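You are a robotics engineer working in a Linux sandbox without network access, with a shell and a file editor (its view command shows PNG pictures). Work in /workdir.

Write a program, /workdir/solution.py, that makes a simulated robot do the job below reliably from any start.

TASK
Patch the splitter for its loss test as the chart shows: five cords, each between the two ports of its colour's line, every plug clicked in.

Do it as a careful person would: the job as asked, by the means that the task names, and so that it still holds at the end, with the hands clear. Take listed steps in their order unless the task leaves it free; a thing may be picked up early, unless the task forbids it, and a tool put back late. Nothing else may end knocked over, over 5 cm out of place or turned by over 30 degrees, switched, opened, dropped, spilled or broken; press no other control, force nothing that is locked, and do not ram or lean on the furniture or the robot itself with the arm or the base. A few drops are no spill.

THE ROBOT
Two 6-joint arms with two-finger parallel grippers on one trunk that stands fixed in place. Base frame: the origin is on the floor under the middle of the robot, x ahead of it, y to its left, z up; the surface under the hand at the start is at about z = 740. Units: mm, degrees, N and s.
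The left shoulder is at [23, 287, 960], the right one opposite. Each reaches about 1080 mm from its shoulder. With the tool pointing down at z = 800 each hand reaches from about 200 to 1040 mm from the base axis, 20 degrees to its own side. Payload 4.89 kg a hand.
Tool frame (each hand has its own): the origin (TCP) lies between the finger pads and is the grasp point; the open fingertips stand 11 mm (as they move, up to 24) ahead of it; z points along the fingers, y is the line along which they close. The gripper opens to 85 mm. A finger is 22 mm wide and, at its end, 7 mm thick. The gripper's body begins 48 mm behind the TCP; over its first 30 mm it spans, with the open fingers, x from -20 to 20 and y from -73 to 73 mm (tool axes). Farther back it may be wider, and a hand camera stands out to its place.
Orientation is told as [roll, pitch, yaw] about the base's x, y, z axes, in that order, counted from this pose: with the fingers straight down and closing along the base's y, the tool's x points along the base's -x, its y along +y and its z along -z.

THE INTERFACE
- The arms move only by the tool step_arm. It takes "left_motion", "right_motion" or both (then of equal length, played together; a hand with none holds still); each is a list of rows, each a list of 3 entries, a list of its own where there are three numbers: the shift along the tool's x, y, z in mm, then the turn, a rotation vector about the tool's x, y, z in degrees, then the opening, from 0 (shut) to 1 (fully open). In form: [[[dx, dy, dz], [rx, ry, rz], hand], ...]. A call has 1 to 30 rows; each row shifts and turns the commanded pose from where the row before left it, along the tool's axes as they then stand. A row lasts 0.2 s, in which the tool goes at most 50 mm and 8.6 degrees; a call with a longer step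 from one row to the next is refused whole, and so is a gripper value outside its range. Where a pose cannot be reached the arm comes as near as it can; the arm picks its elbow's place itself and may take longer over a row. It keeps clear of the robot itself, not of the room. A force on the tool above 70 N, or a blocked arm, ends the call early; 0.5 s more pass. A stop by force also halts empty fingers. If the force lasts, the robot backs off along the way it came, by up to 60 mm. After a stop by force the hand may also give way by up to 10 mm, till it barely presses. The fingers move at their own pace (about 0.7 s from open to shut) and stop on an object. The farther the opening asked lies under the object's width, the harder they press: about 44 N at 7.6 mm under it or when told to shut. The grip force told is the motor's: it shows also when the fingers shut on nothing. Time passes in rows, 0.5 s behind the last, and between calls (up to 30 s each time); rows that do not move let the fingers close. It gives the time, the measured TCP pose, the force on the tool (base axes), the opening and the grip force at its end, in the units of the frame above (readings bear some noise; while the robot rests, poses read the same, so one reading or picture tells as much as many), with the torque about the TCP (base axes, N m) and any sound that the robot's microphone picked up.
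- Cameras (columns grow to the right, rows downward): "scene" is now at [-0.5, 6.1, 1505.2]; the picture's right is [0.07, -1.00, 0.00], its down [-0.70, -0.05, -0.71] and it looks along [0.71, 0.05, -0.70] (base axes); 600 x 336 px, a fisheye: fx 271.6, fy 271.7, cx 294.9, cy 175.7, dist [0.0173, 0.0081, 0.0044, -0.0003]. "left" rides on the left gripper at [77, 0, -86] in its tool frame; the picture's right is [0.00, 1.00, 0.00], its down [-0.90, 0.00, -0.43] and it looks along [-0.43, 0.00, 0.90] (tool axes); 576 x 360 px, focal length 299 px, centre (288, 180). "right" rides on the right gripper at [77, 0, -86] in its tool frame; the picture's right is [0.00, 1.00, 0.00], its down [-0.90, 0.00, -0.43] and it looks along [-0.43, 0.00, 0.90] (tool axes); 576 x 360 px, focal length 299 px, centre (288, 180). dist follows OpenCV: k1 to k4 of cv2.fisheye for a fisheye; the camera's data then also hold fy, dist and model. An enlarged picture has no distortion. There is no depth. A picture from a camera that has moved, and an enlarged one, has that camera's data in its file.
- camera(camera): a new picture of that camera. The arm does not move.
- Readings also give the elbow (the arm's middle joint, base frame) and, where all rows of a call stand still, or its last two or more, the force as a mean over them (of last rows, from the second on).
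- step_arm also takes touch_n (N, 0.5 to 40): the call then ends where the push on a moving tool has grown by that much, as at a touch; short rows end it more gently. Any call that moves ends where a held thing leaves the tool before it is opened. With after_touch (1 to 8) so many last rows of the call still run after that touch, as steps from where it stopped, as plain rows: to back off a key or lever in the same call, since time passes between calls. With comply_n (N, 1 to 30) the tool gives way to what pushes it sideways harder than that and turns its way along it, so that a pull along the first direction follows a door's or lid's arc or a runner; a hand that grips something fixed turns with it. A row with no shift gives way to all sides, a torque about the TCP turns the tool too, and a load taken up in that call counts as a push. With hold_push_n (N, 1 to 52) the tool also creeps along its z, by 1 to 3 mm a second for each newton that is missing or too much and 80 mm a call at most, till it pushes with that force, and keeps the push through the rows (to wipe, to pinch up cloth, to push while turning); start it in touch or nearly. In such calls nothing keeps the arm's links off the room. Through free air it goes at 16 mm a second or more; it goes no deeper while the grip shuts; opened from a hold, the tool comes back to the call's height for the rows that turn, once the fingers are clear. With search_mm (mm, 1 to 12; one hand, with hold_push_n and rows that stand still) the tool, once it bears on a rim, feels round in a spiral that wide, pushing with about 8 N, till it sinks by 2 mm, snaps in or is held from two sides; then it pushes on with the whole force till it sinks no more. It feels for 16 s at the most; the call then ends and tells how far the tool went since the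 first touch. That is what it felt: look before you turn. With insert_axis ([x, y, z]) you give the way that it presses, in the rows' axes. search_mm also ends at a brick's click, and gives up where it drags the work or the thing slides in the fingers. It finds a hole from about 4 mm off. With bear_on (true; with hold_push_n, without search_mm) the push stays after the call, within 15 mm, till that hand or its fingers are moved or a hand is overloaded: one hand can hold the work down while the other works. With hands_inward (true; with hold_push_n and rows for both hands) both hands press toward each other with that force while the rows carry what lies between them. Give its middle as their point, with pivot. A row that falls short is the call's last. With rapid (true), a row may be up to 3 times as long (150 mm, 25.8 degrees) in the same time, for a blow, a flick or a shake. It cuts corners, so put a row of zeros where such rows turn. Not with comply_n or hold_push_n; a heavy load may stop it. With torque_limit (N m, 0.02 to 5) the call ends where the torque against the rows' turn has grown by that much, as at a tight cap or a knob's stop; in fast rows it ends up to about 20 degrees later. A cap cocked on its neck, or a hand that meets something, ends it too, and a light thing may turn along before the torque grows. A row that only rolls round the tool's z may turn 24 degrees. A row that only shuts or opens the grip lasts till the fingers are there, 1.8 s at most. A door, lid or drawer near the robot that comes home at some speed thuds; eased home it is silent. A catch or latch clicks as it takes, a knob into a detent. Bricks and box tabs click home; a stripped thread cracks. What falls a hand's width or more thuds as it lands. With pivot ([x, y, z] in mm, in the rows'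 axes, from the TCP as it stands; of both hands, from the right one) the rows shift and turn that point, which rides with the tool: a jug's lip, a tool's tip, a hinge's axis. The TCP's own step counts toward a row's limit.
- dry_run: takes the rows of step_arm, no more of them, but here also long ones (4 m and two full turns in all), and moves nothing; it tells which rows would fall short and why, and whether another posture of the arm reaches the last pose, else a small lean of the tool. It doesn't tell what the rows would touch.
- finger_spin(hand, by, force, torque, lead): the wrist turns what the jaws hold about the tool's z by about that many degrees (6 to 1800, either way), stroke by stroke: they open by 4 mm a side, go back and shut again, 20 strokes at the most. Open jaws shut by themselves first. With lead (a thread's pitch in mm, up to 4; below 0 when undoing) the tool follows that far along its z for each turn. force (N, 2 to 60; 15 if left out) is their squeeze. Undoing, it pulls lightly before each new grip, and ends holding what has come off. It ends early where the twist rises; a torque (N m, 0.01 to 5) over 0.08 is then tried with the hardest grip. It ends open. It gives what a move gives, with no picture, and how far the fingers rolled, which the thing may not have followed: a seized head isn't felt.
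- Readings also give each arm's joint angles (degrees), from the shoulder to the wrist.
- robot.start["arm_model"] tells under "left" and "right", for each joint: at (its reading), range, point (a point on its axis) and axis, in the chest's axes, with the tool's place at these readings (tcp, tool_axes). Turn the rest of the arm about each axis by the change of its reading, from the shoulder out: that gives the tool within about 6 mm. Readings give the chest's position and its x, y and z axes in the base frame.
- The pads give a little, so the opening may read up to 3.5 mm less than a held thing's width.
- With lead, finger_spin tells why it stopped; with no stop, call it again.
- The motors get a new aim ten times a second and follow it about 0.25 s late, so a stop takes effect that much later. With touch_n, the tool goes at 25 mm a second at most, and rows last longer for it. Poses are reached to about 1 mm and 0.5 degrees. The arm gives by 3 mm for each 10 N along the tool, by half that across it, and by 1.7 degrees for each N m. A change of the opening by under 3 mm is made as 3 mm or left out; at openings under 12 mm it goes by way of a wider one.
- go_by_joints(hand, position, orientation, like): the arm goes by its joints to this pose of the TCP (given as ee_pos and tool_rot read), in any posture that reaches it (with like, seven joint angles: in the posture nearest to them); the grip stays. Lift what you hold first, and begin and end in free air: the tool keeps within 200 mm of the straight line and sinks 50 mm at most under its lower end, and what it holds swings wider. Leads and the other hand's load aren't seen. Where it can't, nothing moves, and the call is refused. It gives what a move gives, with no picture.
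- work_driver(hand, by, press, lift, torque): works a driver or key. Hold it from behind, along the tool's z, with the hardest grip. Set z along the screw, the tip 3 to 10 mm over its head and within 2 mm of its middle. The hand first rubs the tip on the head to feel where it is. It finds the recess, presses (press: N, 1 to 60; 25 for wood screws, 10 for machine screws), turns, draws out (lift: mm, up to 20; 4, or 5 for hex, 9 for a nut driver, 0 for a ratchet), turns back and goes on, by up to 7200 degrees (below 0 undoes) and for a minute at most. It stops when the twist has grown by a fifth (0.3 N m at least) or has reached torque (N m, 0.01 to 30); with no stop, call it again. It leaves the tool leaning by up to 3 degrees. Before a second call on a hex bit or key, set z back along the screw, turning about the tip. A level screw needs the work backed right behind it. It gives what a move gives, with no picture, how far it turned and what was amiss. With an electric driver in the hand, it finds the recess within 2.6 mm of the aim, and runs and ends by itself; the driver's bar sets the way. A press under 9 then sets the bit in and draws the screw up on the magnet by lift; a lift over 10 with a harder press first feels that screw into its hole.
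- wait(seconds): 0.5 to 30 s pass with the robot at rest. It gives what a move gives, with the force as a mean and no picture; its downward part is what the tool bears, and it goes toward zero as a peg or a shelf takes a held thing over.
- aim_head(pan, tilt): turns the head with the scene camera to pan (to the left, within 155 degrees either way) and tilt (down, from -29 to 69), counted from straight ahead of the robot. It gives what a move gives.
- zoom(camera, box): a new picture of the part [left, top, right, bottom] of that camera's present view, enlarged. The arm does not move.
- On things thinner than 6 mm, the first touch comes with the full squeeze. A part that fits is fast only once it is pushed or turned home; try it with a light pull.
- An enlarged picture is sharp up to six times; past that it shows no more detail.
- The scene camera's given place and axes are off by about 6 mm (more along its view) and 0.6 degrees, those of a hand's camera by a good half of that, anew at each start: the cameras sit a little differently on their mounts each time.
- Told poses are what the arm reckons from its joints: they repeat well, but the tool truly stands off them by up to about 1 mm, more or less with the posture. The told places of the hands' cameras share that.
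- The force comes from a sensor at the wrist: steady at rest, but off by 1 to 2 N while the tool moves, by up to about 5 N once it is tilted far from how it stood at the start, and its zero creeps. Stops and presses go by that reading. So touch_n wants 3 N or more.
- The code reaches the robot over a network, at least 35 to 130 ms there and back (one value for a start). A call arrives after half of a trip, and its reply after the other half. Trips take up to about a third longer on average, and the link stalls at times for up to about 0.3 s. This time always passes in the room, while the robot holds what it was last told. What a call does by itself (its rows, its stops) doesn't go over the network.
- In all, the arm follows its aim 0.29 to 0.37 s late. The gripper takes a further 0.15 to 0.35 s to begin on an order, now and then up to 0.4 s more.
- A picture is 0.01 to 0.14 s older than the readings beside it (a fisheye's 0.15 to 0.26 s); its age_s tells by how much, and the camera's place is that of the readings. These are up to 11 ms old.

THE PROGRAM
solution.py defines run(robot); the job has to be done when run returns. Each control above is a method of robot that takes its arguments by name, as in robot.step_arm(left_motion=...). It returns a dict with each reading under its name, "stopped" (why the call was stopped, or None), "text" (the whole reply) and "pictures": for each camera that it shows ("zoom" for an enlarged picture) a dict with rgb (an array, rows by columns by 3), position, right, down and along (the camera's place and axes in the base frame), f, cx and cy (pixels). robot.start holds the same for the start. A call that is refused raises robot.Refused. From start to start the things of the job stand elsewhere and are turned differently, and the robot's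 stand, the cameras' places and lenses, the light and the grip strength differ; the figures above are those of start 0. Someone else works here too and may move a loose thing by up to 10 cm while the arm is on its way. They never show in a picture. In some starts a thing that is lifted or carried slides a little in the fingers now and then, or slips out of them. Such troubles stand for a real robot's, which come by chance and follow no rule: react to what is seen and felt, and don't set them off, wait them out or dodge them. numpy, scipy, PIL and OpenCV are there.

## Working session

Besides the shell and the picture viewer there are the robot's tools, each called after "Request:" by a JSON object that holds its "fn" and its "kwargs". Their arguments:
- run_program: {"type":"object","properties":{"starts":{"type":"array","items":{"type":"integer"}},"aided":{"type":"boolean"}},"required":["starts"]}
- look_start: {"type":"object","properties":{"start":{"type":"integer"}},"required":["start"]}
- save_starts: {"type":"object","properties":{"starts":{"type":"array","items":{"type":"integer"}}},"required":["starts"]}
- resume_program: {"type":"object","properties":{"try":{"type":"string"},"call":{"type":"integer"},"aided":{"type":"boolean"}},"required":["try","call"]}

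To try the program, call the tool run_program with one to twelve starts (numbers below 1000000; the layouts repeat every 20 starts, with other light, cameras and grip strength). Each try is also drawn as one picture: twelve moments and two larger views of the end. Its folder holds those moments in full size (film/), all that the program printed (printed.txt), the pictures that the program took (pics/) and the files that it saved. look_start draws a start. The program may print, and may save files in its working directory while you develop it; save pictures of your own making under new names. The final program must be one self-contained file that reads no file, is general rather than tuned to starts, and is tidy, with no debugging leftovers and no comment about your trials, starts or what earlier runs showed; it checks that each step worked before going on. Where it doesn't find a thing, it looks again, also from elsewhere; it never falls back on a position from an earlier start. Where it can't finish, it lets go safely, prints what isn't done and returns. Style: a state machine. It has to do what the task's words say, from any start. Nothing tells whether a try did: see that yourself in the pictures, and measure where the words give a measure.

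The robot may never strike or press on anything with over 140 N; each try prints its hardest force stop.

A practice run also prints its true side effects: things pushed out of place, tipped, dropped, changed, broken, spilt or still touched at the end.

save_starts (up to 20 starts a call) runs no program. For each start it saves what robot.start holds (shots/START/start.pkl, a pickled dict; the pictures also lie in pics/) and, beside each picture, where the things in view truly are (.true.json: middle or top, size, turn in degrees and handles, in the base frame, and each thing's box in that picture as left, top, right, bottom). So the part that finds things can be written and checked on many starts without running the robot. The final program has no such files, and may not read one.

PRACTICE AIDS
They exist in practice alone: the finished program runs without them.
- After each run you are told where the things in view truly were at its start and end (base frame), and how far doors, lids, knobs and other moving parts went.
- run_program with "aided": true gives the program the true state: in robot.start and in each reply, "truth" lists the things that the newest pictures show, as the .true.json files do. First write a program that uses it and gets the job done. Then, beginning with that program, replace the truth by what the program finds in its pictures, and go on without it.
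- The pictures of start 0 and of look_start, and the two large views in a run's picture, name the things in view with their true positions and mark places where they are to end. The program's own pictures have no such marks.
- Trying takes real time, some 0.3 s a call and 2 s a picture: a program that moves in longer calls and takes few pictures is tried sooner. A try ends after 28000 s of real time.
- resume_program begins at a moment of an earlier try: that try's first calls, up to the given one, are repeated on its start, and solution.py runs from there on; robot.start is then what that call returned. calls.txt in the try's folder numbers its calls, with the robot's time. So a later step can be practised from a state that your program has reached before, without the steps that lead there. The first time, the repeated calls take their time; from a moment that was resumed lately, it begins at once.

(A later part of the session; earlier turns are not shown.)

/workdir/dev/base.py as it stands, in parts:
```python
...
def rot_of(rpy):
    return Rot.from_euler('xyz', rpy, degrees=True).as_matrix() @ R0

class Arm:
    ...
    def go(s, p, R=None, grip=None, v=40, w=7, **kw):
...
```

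```bash
cd /workdir; ls -R runs/003_start0; cat runs/003_start0/calls.txt; head -c 5000 runs/003_start0/printed.txt
```

```text
runs/003_start0:
calls.txt
film
film.png
pics
printed.txt
solution.py

runs/003_start0/film:
00_0s.png
01_0s.png
02_0s.png
03_7s.png
04_7s.png
05_7s.png
06_7s.png
07_7s.png
08_7s.png
09_9s.png
10_9s.png
11_9s.png

runs/003_start0/pics:
000_left.json
000_left.png
000_right.json
000_right.png
000_scene.json
000_scene.png
001_zoom.json
001_zoom.png
002_zoom.json
002_zoom.png
004_zoom.json
004_zoom.png
006_zoom.json
006_zoom.png
011_zoom.json
011_zoom.png
1 0.1 s zoom
2 0.1 s zoom
3 1.9 s step_arm
4 2.0 s zoom
5 3.2 s step_arm
6 3.3 s zoom
7 4.5 s step_arm
8 6.5 s step_arm
9 8.0 s step_arm
10 8.0 s zoom
11 9.3 s step_arm
[{'name': 'yellow test cord', 'centre': [622.0, 73.0, 742.0], 'corners': [[710.0, 31.0, 744.0], [719.0, 83.0, 744.0], [553.0, 104.0, 741.0], [546.0, 67.0, 741.0]], 'top_z': 744.0}, {'name': 'yellow cord plug', 'centre': [741.0, 79.0, 744.0], 'size': [9.0, 8.0, 49.0], 'yaw': -100.0, 'tilt': 90, 'foot_top_z': [740.0, 748.0]}, {'name': 'yellow cord plug', 'centre': [732.0, 28.0, 744.0], 'size': [9.0, 8.0, 49.0], 'yaw': -100.0, 'tilt': 90, 'foot_top_z': [740.0, 748.0]}, {'name': 'blue test cord', 'centre': [598.0, -170.0, 742.0], 'corners': [[533.0, -208.0, 742.0], [695.0, -167.0, 744.0], [680.0, -118.0, 744.0], [519.0, -175.0, 741.0]], 'top_z': 744.0}, {'name': 'blue cord plug', 'centre': [701.0, -111.0, 744.0], 'size': [9.0, 8.0, 49.0], 'yaw': -73.0, 'tilt': 90, 'foot_top_z': [740.0, 748.0]}, {'name': 'blue cord plug', 'centre': [716.0, -161.0, 744.0], 'size': [9.0, 8.0, 49.0], 'yaw': -73.0, 'tilt': 90, 'foot_top_z': [740.0, 748.0]}, {'name': 'orange test cord', 'centre': [672.0, 181.0, 742.0], 'corners': [[750.0, 128.0, 744.0], [766.0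, 177.0, 744.0], [611.0, 223.0, 741.0], [600.0, 187.0, 741.0]], 'top_z': 744.0}, {'name': 'orange cord plug', 'centre': [787.0, 170.0, 744.0], 'size': [9.0, 8.0, 49.0], 'yaw': -108.0, 'tilt': 90, 'foot_top_z': [740.0, 748.0]}, {'name': 'orange cord plug', 'centre': [771.0, 120.0, 744.0], 'size': [9.0, 8.0, 49.0], 'yaw': -108.0, 'tilt': 90, 'foot_top_z': [740.0, 748.0]}, {'name': 'green test cord', 'centre': [687.0, -203.0, 742.0], 'corners': [[620.0, -240.0, 741.0], [779.0, -205.0, 744.0], [771.0, -154.0, 744.0], [614.0, -203.0, 741.0]], 'top_z': 744.0}, {'name': 'green cord plug', 'centre': [793.0, -150.0, 744.0], 'size': [9.0, 8.0, 49.0], 'yaw': -81.0, 'tilt': 90, 'foot_top_z': [740.0, 748.0]}, {'name': 'green cord plug', 'centre': [802.0, -201.0, 744.0], 'size': [9.0, 8.0, 49.0], 'yaw': -81.0, 'tilt': 90, 'foot_top_z': [740.0, 748.0]}, {'name': 'brown test cord', 'centre': [681.0, -108.0, 742.0], 'corners': [[615.0, -146.0, 744.0], [776.0, -104.0, 744.0], [759.0, -55.0, 744.0], [608.0, -109.0, 743.0]], 'top_z': 744.0}, {'name': 'brown cord plug', 'centre': [780.0, -47.0, 744.0], 'size': [9.0, 8.0, 49.0], 'yaw': -69.0, 'tilt': 90, 'foot_top_z': [740.0, 748.0]}, {'name': 'brown cord plug', 'centre': [797.0, -96.0, 744.0], 'size': [9.0, 8.0, 49.0], 'yaw': -70.0, 'tilt': 90, 'foot_top_z': [740.0, 748.0]}, {'name': 'teal sample bobbin', 'centre': [680.0, -625.0, 758.0], 'size': [44.0, 44.0, 36.0], 'yaw': 180.0, 'tilt': 0, 'foot_top_z': [740.0, 776.0]}]
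4.53 times; it has an f, cx and cy of its own {'position': array([-6.0000e-01,  6.1000e+00,  1.5052e+03]), 'right': array([ 0.071 , -0.9975,  0.    ]), 'down': array([-0.703 , -0.05  , -0.7094]), 'along': array([ 0.7076,  0.0504, -0.7048]), 'f': 1229.4, 'cx': 95.8, 'cy': 683.9, 'age_s': 0.239} (600, 600, 3)
clock: 1.9
left_ee_pos: [699.5, 99.8, 899.4]
left_tool_rot: [0.0, 0.1, 0.1]
left_force: [0.0, -0.4, 0.6]
left_ft_torque: [0.05, 0.0, 0.01]
left_opening: 85.1
left_grip_force: 0.0
left_joint angles: [15.8, 35.5, 0.0, 79.2, 114.6, 90.0, 15.8]
left_elbow: [296.0, 346.0, 1305.8]
right_ee_pos: [597.8, -327.0, 1052.8]
right_tool_rot: [0.0, 0.0, -0.1]
right_force: [0.6, -0.2, 0.4]
right_ft_torque: [0.03, 0.09, 0.01]
right_opening: 85.1
right_grip_force: 0.0
right_joint angles: [-4.4, 6.4, 0.0, 96.6, 102.9, 90.0, -4.3]
right_elbow: [106.9, -417.2, 1382.0]
left joints allow a turn about the tool's z of: [190.0, -160.0]
chest position: [-0.2, -0.0, 959.9]
chest axes: [[1.0, -0.0001, 0.0001], [0.0001, 1.0, 0.0], [-0.0001, 0.0, 1.0]]
head pan, tilt: [4.1, 44.8] dict_keys([])
3.00 times; it has an f, cx and cy of its own {'position': array([621.8,  98.8, 986.1]), 'right': array([-0.0011,  1.    , -0.0011]), 'down': array([0.9036, 0.0014, 0.4284]), 'along': array([ 4.284e-01, -6.000e-04, -9.036e-01]), 'f': 898.0, 'cx': 288.0, 'cy': 180.0, 'age_s': 0.049} (360, 576, 3)
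clock: 6.5
left_ee_pos: [779.9, 99.8, 830.2]
left_tool_rot: [-0.1, -45.2, 0.0]
left_force: [1.9, -1.6, 1.6]
left_ft_torque: [0.23, 0.36, 0.18]
left_opening: 85.1
left_grip_force: 0.1
left_joint angles: [18.1, 47.7, 0.0, 95.7, 187.1, 102.6, 13.0]
left_elbow: [356.2, 316.2, 1246.1]
right_ee_pos: [597.8, -327.1, 1052.8]
right_tool_rot: [0.0, 0.0, -0.1]
right_force: [-0.3, 0.4, -0.5]
right_ft_torque: [-0.06, -0.03, 0.0]
right_opening: 85.1
right_grip_force: 0.0
right_joint angles: [-4.4, 6.4, 0.0, 96.6, 102.9, 90.0, -4.3]
right_elbow: [107.1, -417.2, 1381.6]
left joints allow a turn about the tool's z of: [180.0, -160.0]
chest position: [-0.2, -0.1, 959.9]
chest axes: [[1.0, 0.0, 0.0001], [0.0, 1.0, 0.0001], [-0.0001, -0.0001, 1.0]]
head pan, tilt: [4.1, 44.8]
clock: 8.0
left_ee_pos: [799.3, -30.3, 829.2]
left_tool_rot: [0.1, -45.0, 0.0]
left_force: [1.6, -0.8, 1.3]
left_ft_torque: [0.14, 0.33, 0.07]
left_opening: 85.1
left_grip_force: 0.0
left_joint angles: [27.8, 55.5, 0.0, 77.3, 174.3, 109.4, 20.4]
left_elbow: [367.1, 250.0, 1200.9]
right_ee_pos: [597.8, -327.1, 1052.7]
right_tool
```

View /workdir/runs/003_start0/film.png

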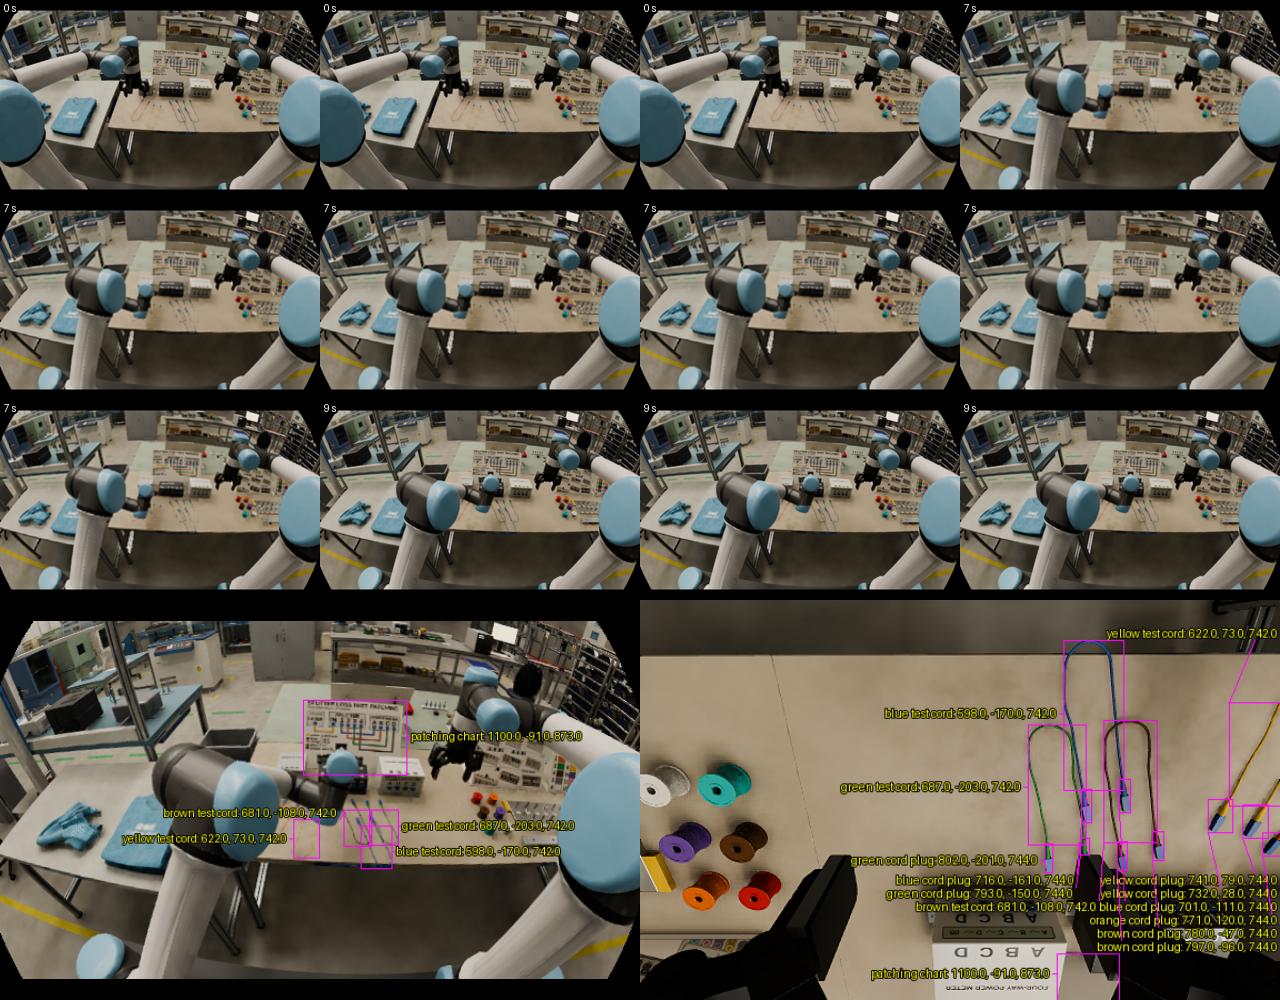

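```bash
cd /workdir; cat > dev/m.py <<'E'
import sys, cv2, numpy as np
# usage: m.py out cols scale files...
out, cols, sc = sys.argv[1], int(sys.argv[2]), float(sys.argv[3])
ims=[]
for f in sys.argv[4:]:
    im=cv2.imread(f)
    im=cv2.resize(im,None,fx=sc,fy=sc,interpolation=cv2.INTER_CUBIC if sc>1 else cv2.INTER_AREA)
    cv2.putText(im,f.split('/')[-1][:-4],(4,14),0,0.5,(0,255,255),1)
    ims.append(im)
H=max(i.shape[0] for i in ims);W=max(i.shape[1] for i in ims)
ims=[cv2.copyMakeBorder(i,0,H-i.shape[0],0,W-i.shape[1],0) for i in ims]
while len(ims)%cols: ims.append(np.zeros_like(ims[0]))
cv2.imwrite(out,np.vstack([np.hstack(ims[k:k+cols]) for k in range(0,len(ims),cols)]))
E
python3 dev/m.py v/a.png 2 1.3 runs/003_start0/pics/00[12]_zoom.png; python3 dev/m.py v/b.png 2 1.4 runs/003_start0/pics/00[46]_zoom.png runs/003_start0/pics/011_zoom.png
```

```text
(no output)
```

View /workdir/v/a.png

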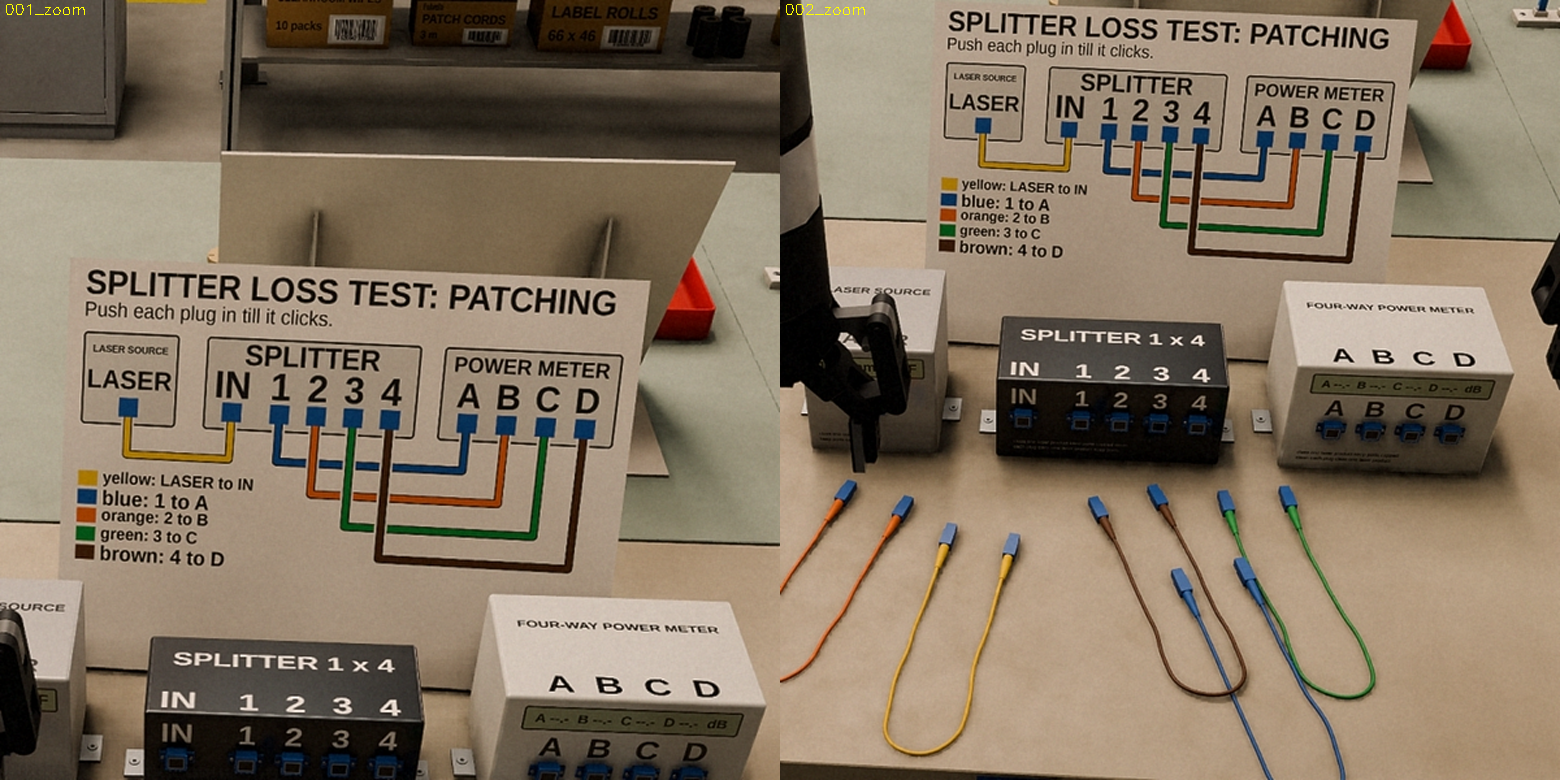

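View /workdir/v/b.png

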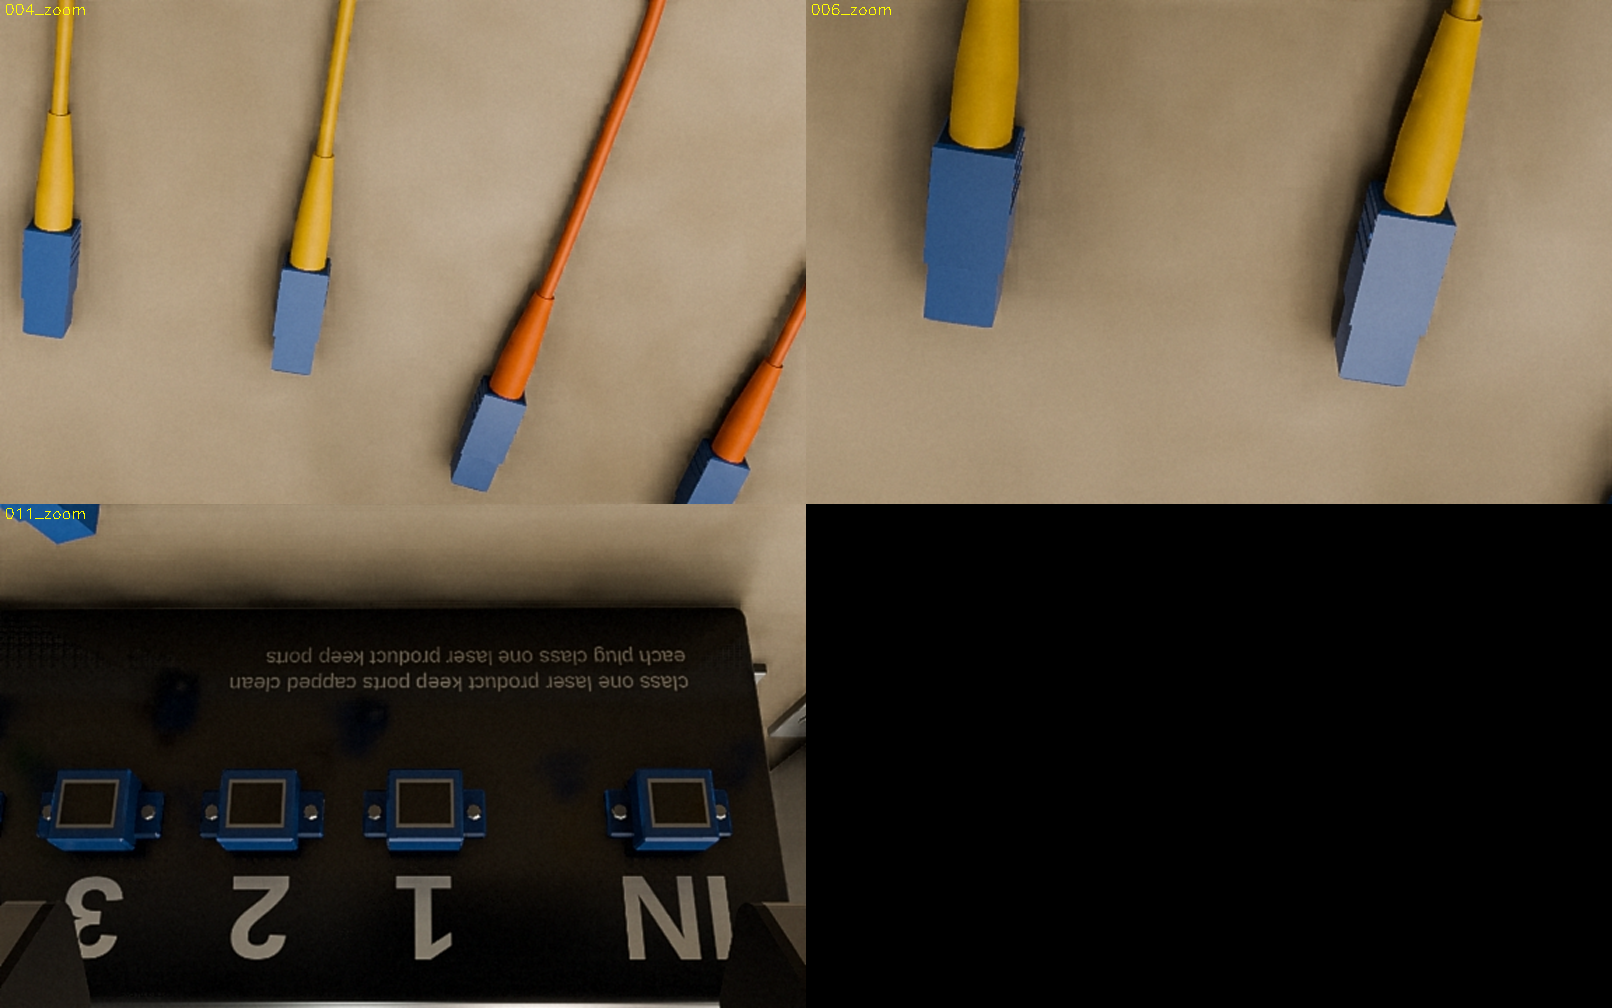

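```bash
cd /workdir; cat > dev/util.py <<'E'
import json, pickle, numpy as np, cv2
def load(path):
    c=json.load(open(path[:-4]+'.json'))
    c={k:(np.array(v) if isinstance(v,list) else v) for k,v in c.items()}
    c['rgb']=cv2.imread(path)[:,:,::-1].copy()
    return c
def start(i): return pickle.load(open(f'/workdir/shots/{i}/start.pkl','rb'))
def ray(c,u,v):
    if c.get('model')=='fisheye':
        K=np.array([[c['f'],0,c['cx']],[0,c['fy'],c['cy']],[0,0,1]])
        x,y=cv2.fisheye.undistortPoints(np.array([[[u,v]]],float),K,np.array(c['dist'],float))[0,0]
    else: x,y=(u-c['cx'])/c['f'],(v-c['cy'])/c['f']
    d=c['right']*x+c['down']*y+c['along']; return d/np.linalg.norm(d)
def onz(c,u,v,z):
    d=ray(c,u,v); return c['position']+d*(z-c['position'][2])/d[2]
def tri(obs):
    A=np.zeros((3,3));b=np.zeros(3)
    for c,u,v in obs:
        d=ray(c,u,v);P=np.eye(3)-np.outer(d,d);A+=P;b+=P@c['position']
    return np.linalg.solve(A,b)
E
cat > dev/t.py <<'E'
import sys; sys.path.insert(0,'dev')
from util import *
np.set_printoptions(precision=1,suppress=True)
a=load('runs/003_start0/pics/002_zoom.png'); b=load('runs/003_start0/pics/011_zoom.png')
for n,(ua,va),(ub,vb) in [('IN',(1022,422),(679,803)),('1',(1081,424),(425,803)),('2',(1120,425),(255,803)),('3',(1159,427),(88,803))]:
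    print(n,tri([(a,(ua-780)/1.3,va/1.3),(b,ub/1.4,(vb-504)/1.4)]))
for u,v in [(1198,429),(1330,432),(1370,433),(1410,435),(1450,437)]: print(onz(a,(u-780)/1.3,v/1.3,778))
for i in range(20):
    t=json.load(open(f'shots/{i}/pics/000_scene.true.json'))['things']
    P=np.array([x['centre'] for x in t if 'plug' in x['name']]); Y=np.array([x['yaw']+90 for x in t if 'plug' in x['name']])
    print(i,len(P),P.min(0),P.max(0),Y.min(),Y.max(),[(x['name'],x['centre'],x['yaw']) for x in t if 'cord' not in x['name']])
E
python3 dev/t.py
```

```text
IN [850.   28.9 785.4]
1 [846.1 -22.3 787.8]
2 [839.1 -54.7 791.8]
3 [833.1 -85.1 794.8]
[ 857.3 -116.   778. ]
[ 861.3 -225.9  778. ]
[ 862.4 -259.   778. ]
[ 862.2 -292.   778. ]
[ 862.  -324.8  778. ]
0 10 [ 701. -201.  744.] [802. 170. 744.] -18.0 21.0 [('teal sample bobbin', [680.0, -625.0, 758.0], 180.0)]
1 10 [ 538. -149.  744.] [586. 373. 744.] -30.0 8.0 [('patching chart', [897.0, 20.0, 873.0], -91.0)]
2 10 [ 645. -236.  744.] [690. 320. 744.] -16.0 16.0 []
3 10 [ 681. -264.  744.] [796. 145. 744.] -33.0 12.0 []
4 10 [ 587. -214.  744.] [718. 236. 744.] -21.0 17.0 [('brown sample bobbin', [665.0, -575.0, 758.0], 180.0)]
5 10 [ 554. -245.  744.] [660. 259. 744.] -27.0 9.0 []
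6 10 [ 608. -316.  744.] [717. 119. 744.] -21.0 17.0 [('brown sample bobbin', [665.0, -675.0, 758.0], 180.0)]
7 10 [ 579. -291.  744.] [632. 217. 745.] -22.0 26.0 [('red sample bobbin', [700.0, -625.0, 758.0], 180.0)]
8 10 [ 594. -197.  744.] [660. 336. 744.] -33.0 16.0 [('patching chart', [946.0, 139.0, 873.0], -94.0)]
9 10 [ 634. -267.  744.] [758. 132. 744.] -19.0 23.0 [('teal sample bobbin', [630.0, -675.0, 758.0], -180.0)]
10 10 [ 623. -257.  744.] [704. 238. 744.] -21.0 26.0 []
11 10 [ 558. -351.  744.] [651. 163. 744.] -14.0 17.0 [('patching chart', [946.0, -99.0, 873.0], -88.0)]
12 10 [ 639. -132.  744.] [762. 319. 744.] -21.0 23.0 [('teal sample bobbin', [630.0, -525.0, 758.0], 180.0)]
13 10 [ 545. -277.  744.] [701. 103. 744.] -29.0 8.0 [('brown sample bobbin', [665.0, -625.0, 758.0], 180.0)]
14 10 [ 692. -161.  744.] [767. 307. 744.] -10.0 38.0 [('teal sample bobbin', [680.0, -525.0, 758.0], 180.0)]
15 10 [ 698. -175.  744.] [808. 271. 744.] -7.0 9.0 []
16 10 [ 654. -215.  744.] [787. 180. 744.] -15.0 0.0 [('teal sample bobbin', [680.0, -625.0, 758.0], -180.0)]
17 10 [ 561. -264.  744.] [616. 235. 744.] 1.0 34.0 []
18 10 [ 637. -280.  744.] [759. 243. 744.] -18.0 32.0 [('teal sample bobbin', [630.0, -625.0, 758.0], -180.0)]
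19 10 [ 570. -351.  744.] [655. 187. 744.] -17.0 24.0 [('patching chart', [958.0, -94.0, 873.0], -89.0)]
```

```bash
cd /workdir; cat dev/base.py > solution.py; cat >> solution.py <<'E'

def run(robot):
    L, Rr = Arm(robot, 'left'), Arm(robot, 'right')
    def shot(side, box=None):
        if box is None: robot.camera(camera=side)
        else: robot.zoom(camera=side, box=box)
    L.go([760, 160, 900], rot_of([0, -30, 0])); shot('left')
    L.go([790, 160, 810], rot_of([0, -30, 0])); shot('left'); shot('left', [192, 120, 384, 240])
    L.go([790, 30, 810], rot_of([0, -30, 0])); shot('left'); shot('left', [144, 90, 432, 270])
    L.go([790, -20, 860], rot_of([0, -30, 0])); shot('left', [144, 90, 432, 270])
    L.go([810, 30, 800], rot_of([0, 0, 0])); shot('left'); shot('left', [144, 180, 432, 360])
    L.go([800, 60, 820], rot_of([0, -20, -30])); shot('left', [144, 120, 432, 300])
    L.go([800, 10, 820], rot_of([0, -20, 20])); shot('left', [144, 120, 432, 300])
    L.go([650, 300, 950], rot_of([0, 0, 0]), grip=0.0); shot('left')
    Rr.go([760, -250, 900], rot_of([0, -30, 0])); shot('right')
    Rr.go([790, -270, 810], rot_of([0, -30, 0])); shot('right', [144, 90, 432, 270])
    Rr.go([790, -80, 810], rot_of([0, -30, 0])); shot('right', [144, 90, 432, 270])
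    Rr.go([700, -80, 950], rot_of([0, 0, 0])); shot('right')
    L.go([650, 300, 950], rot_of([0, 0, 0]), grip=0.25); shot('left')
E
```

```text
(no output)
```

Request:
{"fn": "run_program", "kwargs": {"starts": [0]}}

```text
start 0: the program ran to its end; ended at 23 s after 29 calls; force stops 0; side effects: none; picture: runs/004_start0/film.png
truly, at the start (base frame, mm): yellow test cord middle [622.0, 73.0, 742.0]; yellow cord plug middle [741.0, 79.0, 744.0], turned -100.0 degrees; yellow cord plug middle [732.0, 28.0, 744.0], turned -100.0 degrees; blue test cord middle [598.0, -170.0, 742.0]; blue cord plug middle [701.0, -111.0, 744.0], turned -73.0 degrees; blue cord plug middle [716.0, -161.0, 744.0], turned -73.0 degrees; orange test cord middle [672.0, 181.0, 742.0]; orange cord plug middle [787.0, 170.0, 744.0], turned -108.0 degrees; orange cord plug middle [771.0, 120.0, 744.0], turned -108.0 degrees; green test cord middle [687.0, -203.0, 742.0]; green cord plug middle [793.0, -150.0, 744.0], turned -81.0 degrees; green cord plug middle [802.0, -201.0, 744.0], turned -81.0 degrees; brown test cord middle [681.0, -108.0, 742.0]; brown cord plug middle [780.0, -47.0, 744.0], turned -69.0 degrees; brown cord plug middle [797.0, -96.0, 744.0], turned -70.0 degrees; teal sample bobbin middle [680.0, -625.0, 758.0], turned 180.0 degrees
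truly, at the end (base frame, mm): yellow test cord middle [622.0, 73.0, 742.0]; yellow cord plug middle [741.0, 79.0, 744.0], turned -100.0 degrees; yellow cord plug middle [732.0, 28.0, 744.0], turned -100.0 degrees; blue test cord middle [598.0, -170.0, 742.0]; blue cord plug middle [701.0, -111.0, 744.0], turned -73.0 degrees; blue cord plug middle [716.0, -161.0, 744.0], turned -73.0 degrees; orange test cord middle [672.0, 181.0, 742.0]; orange cord plug middle [787.0, 170.0, 744.0], turned -108.0 degrees; orange cord plug middle [771.0, 120.0, 744.0], turned -108.0 degrees; green test cord middle [687.0, -203.0, 742.0]; green cord plug middle [793.0, -150.0, 744.0], turned -81.0 degrees; green cord plug middle [802.0, -201.0, 744.0], turned -81.0 degrees; brown test cord middle [681.0, -108.0, 742.0]; brown cord plug middle [780.0, -47.0, 744.0], turned -69.0 degrees; brown cord plug middle [797.0, -96.0, 744.0], turned -70.0 degrees; folded blue t-shirt middle [606.0, 659.0, 788.0], turned -90.0 degrees
```

```bash
cd /workdir; ls runs/004_start0/pics/*.png; python3 dev/m.py v/a.png 3 1 $(ls runs/004_start0/pics/*.png | grep -v 000_)
```

```text
runs/004_start0/pics/000_left.png
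runs/004_start0/pics/000_right.png
runs/004_start0/pics/000_scene.png
runs/004_start0/pics/002_left.png
runs/004_start0/pics/004_left.png
runs/004_start0/pics/005_zoom.png
runs/004_start0/pics/007_left.png
runs/004_start0/pics/008_zoom.png
runs/004_start0/pics/011_zoom.png
runs/004_start0/pics/013_left.png
runs/004_start0/pics/014_zoom.png
runs/004_start0/pics/016_zoom.png
runs/004_start0/pics/019_zoom.png
runs/004_start0/pics/021_left.png
runs/004_start0/pics/023_right.png
runs/004_start0/pics/026_zoom.png
runs/004_start0/pics/028_zoom.png
runs/004_start0/pics/030_right.png
runs/004_start0/pics/032_left.png
```

View /workdir/v/a.png

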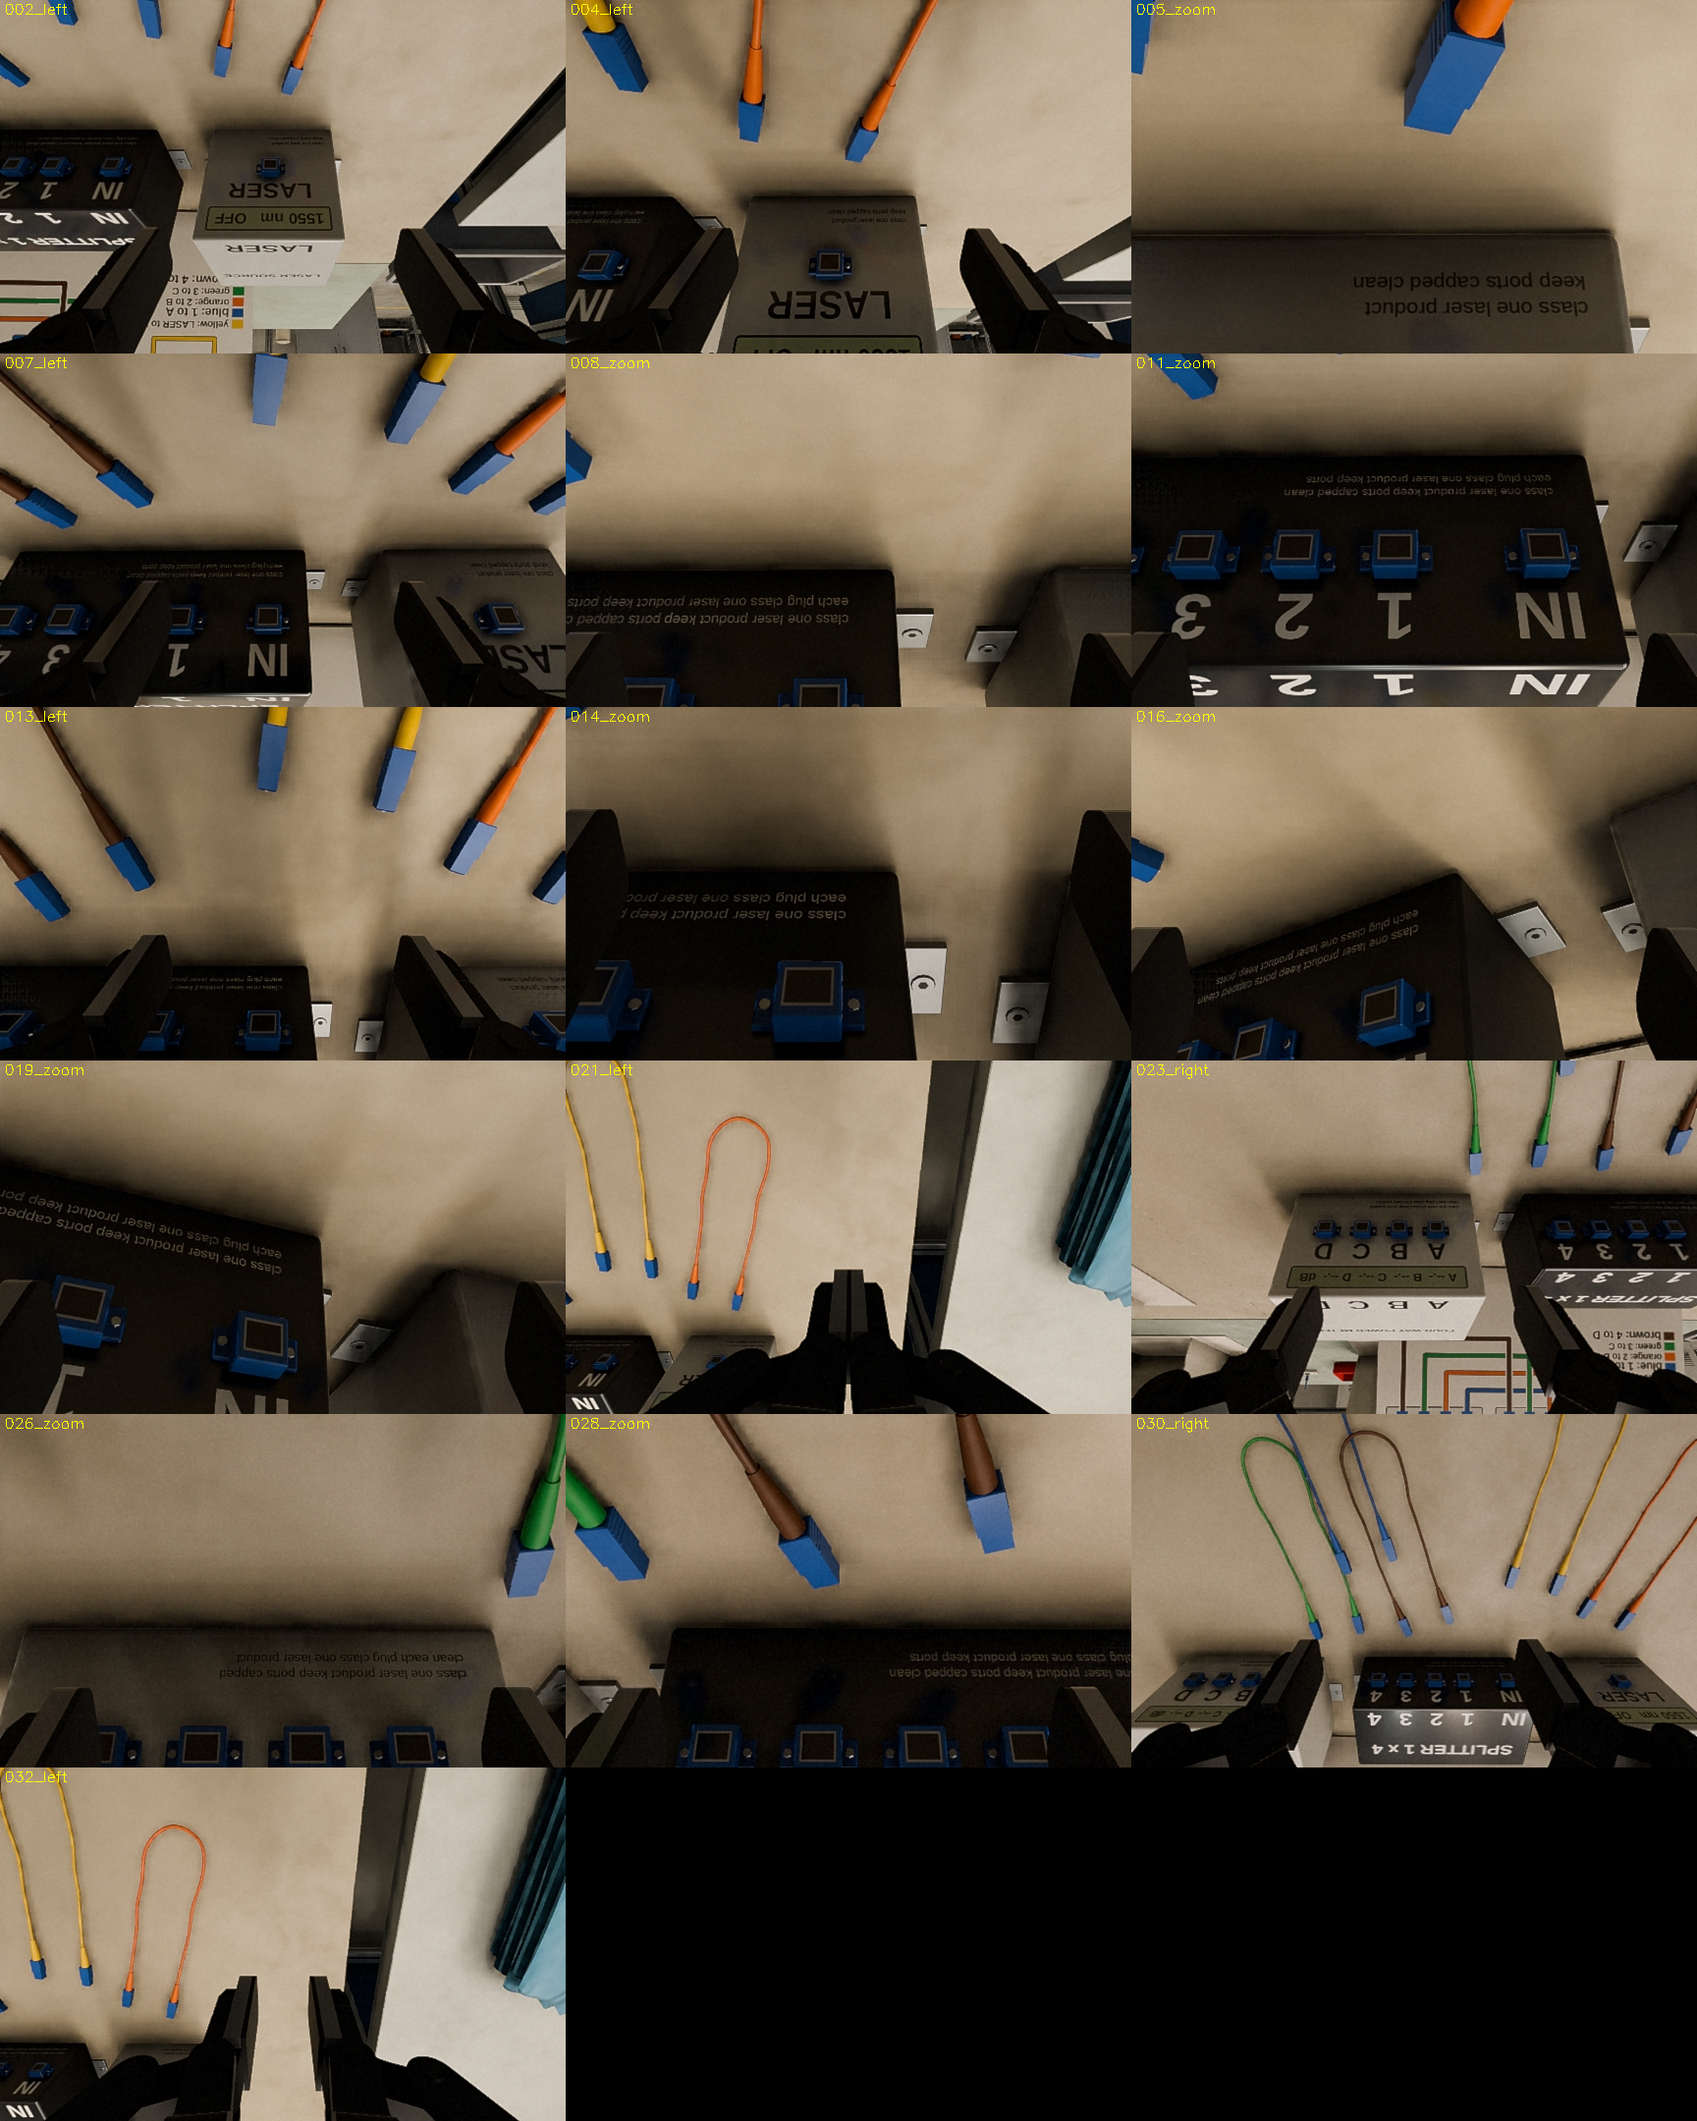

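```bash
cd /workdir; cat > dev/t.py <<'E'
import sys; sys.path.insert(0,'dev')
from util import *
np.set_printoptions(precision=2,suppress=True)
d='runs/004_start0/pics/'
tiles=[]
for n,(u,v) in [('011',(421,198)),('011',(270,198)),('014',(249,281)),('016',(274,305)),('019',(123,279)),('028',(263,333))]:
    c=load(d+n+'_zoom.png')
    im=cv2.getRectSubPix(c['rgb'],(121,101),(u,v))
    im=cv2.resize(im,None,fx=4,fy=4,interpolation=cv2.INTER_CUBIC)
    tiles.append((255*(im/255.)**0.5).astype(np.uint8)[:,:,::-1])
cv2.imwrite('v/a.png',np.vstack([np.hstack(tiles[:3]),np.hstack(tiles[3:])]))
print(tri([(load(d+n+'_zoom.png'),u,v) for n,(u,v) in [('011',(421,198)),('014',(249,281)),('016',(274,305)),('019',(123,279))]]))
E
python3 dev/t.py
```

```text
[862.72  11.29 782.07]
```

View /workdir/v/a.png

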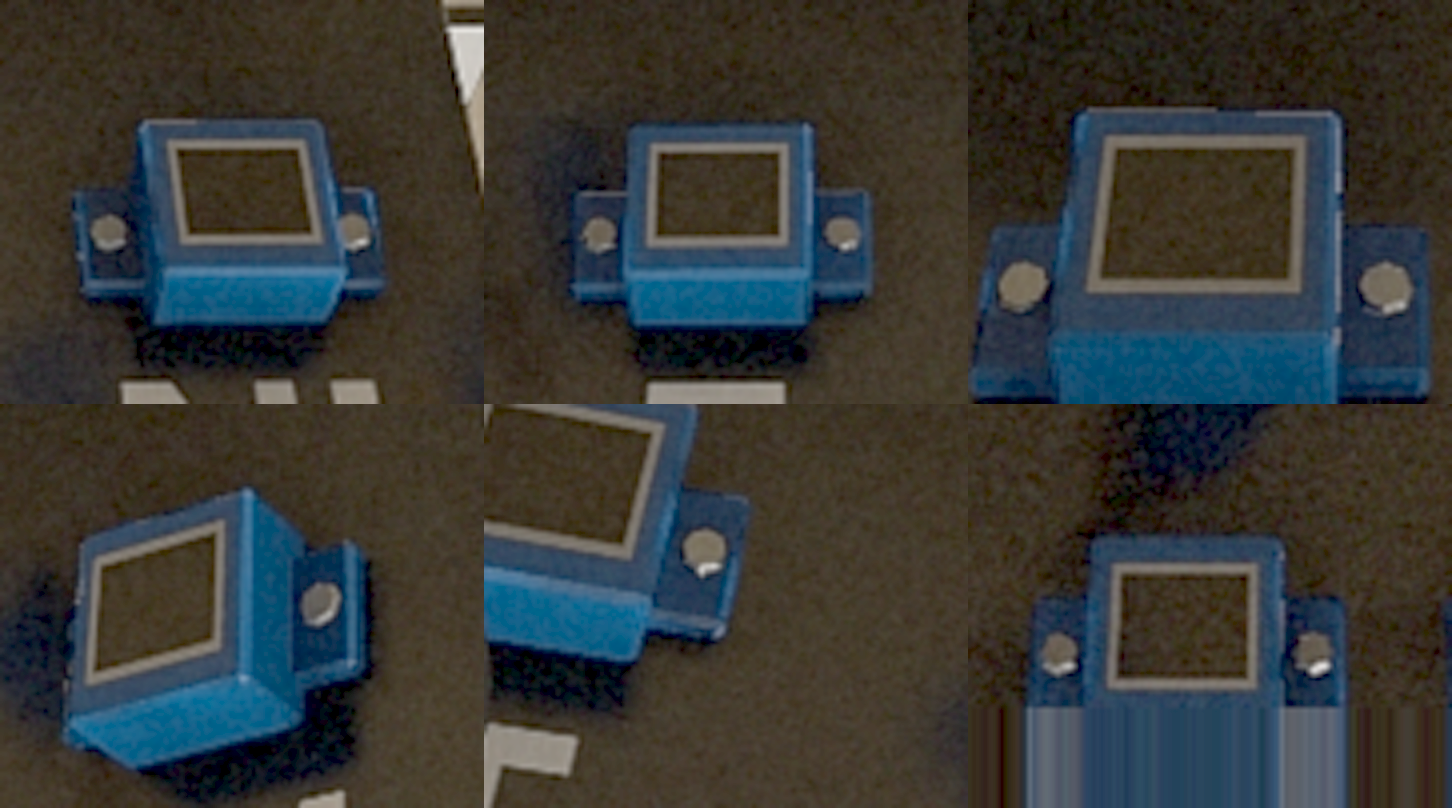

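```bash
cd /workdir; cat > dev/t.py <<'E'
import sys; sys.path.insert(0,'dev')
from util import *
np.set_printoptions(precision=2,suppress=True)
d='runs/004_start0/pics/'
def holes(c):
    im=cv2.GaussianBlur(c['rgb'].astype(np.float32),(0,0),0.8)
    b=(im[...,2]-im[...,0])/(im[...,2]+im[...,0]+6)
    m=(b>0.12).astype(np.uint8)
    cs,h=cv2.findContours(m,cv2.RETR_CCOMP,cv2.CHAIN_APPROX_NONE)
    out=[]
    for k,cn in enumerate(cs):
        if h[0][k][3]>=0 and cv2.contourArea(cn)>(c['f']/299)**2*40:
            M=cv2.moments(cn); out.append((M['m10']/M['m00'],M['m01']/M['m00'],M['m00']))
    return out
import glob
for f in sorted(glob.glob(d+'*.png')):
    if '000_' in f: continue
    c=load(f)
    print(f[-12:],[ (onz(c,u,v,780)[:2].round(1).tolist(),round(a)) for u,v,a in holes(c)])
def at(n,u,v):
    c=load(d+n+'.png'); h=min(holes(c),key=lambda h:np.hypot(h[0]-u,h[1]-v)); return c,h[0],h[1]
print('IN',tri([at('011_zoom',421,198),at('014_zoom',249,281),at('016_zoom',274,305),at('019_zoom',123,279),at('007_left',272,267)]))
print('L',tri([at('002_left',272,168),at('004_left',268,267),at('007_left',510,265)]))
c=load(d+'011_zoom.png')
def onx(c,u,v,x):
    r=ray(c,u,v); return c['position']+r*(x-c['position'][0])/r[0]
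def t(u,v): return onx(c,421+((u+.5)/4-.5-60),198+((v+.5)/4-.5-50),863)
for u,v in [(166,139),(305,139),(324,244),(181,245),(176,148),(297,148),(314,234),(190,235),(139,121),(321,121),(348,266),(160,268)]: print(t(u,v))
E
python3 dev/t.py
```

```text
002_left.png [([854.2, -43.4], 148)]
004_left.png [([876.8, 145.9], 460)]
005_zoom.png []
007_left.png [([887.3, 169.5], 44), ([877.9, 18.1], 452)]
008_zoom.png []
011_zoom.png [([858.3, -64.3], 1001), ([858.1, -27.8], 1024), ([858.1, 26.8], 1060), ([858.2, -100.5], 1011)]
013_left.png [([869.0, 161.5], 46), ([868.3, 30.8], 52), ([861.9, 19.1], 584)]
014_zoom.png [([868.8, 30.9], 164), ([862.1, 19.1], 2272)]
016_zoom.png [([863.3, 8.5], 1214)]
019_zoom.png [([863.7, 26.6], 1498)]
021_left.png []
23_right.png []
026_zoom.png [([862.6, -228.9], 1280), ([862.4, -262.3], 1315), ([862.7, -295.7], 1318)]
028_zoom.png [([863.8, -88.9], 1306), ([863.9, -122.5], 1276), ([863.7, -55.4], 1300)]
30_right.png []
032_left.png []
IN [844.41  20.93 791.45]
L [746.99 102.13 838.05]
[863.    21.68 770.94]
[863.    34.58 771.  ]
[863.    34.64 782.48]
[863.    21.75 782.52]
[863.    22.49 771.95]
[863.    33.69 772.01]
[863.    33.9  781.41]
[863.    22.68 781.46]
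[863.    19.38 768.89]
[863.    36.36 768.98]
[863.    36.45 784.81]
[863.    19.59 784.93]
```

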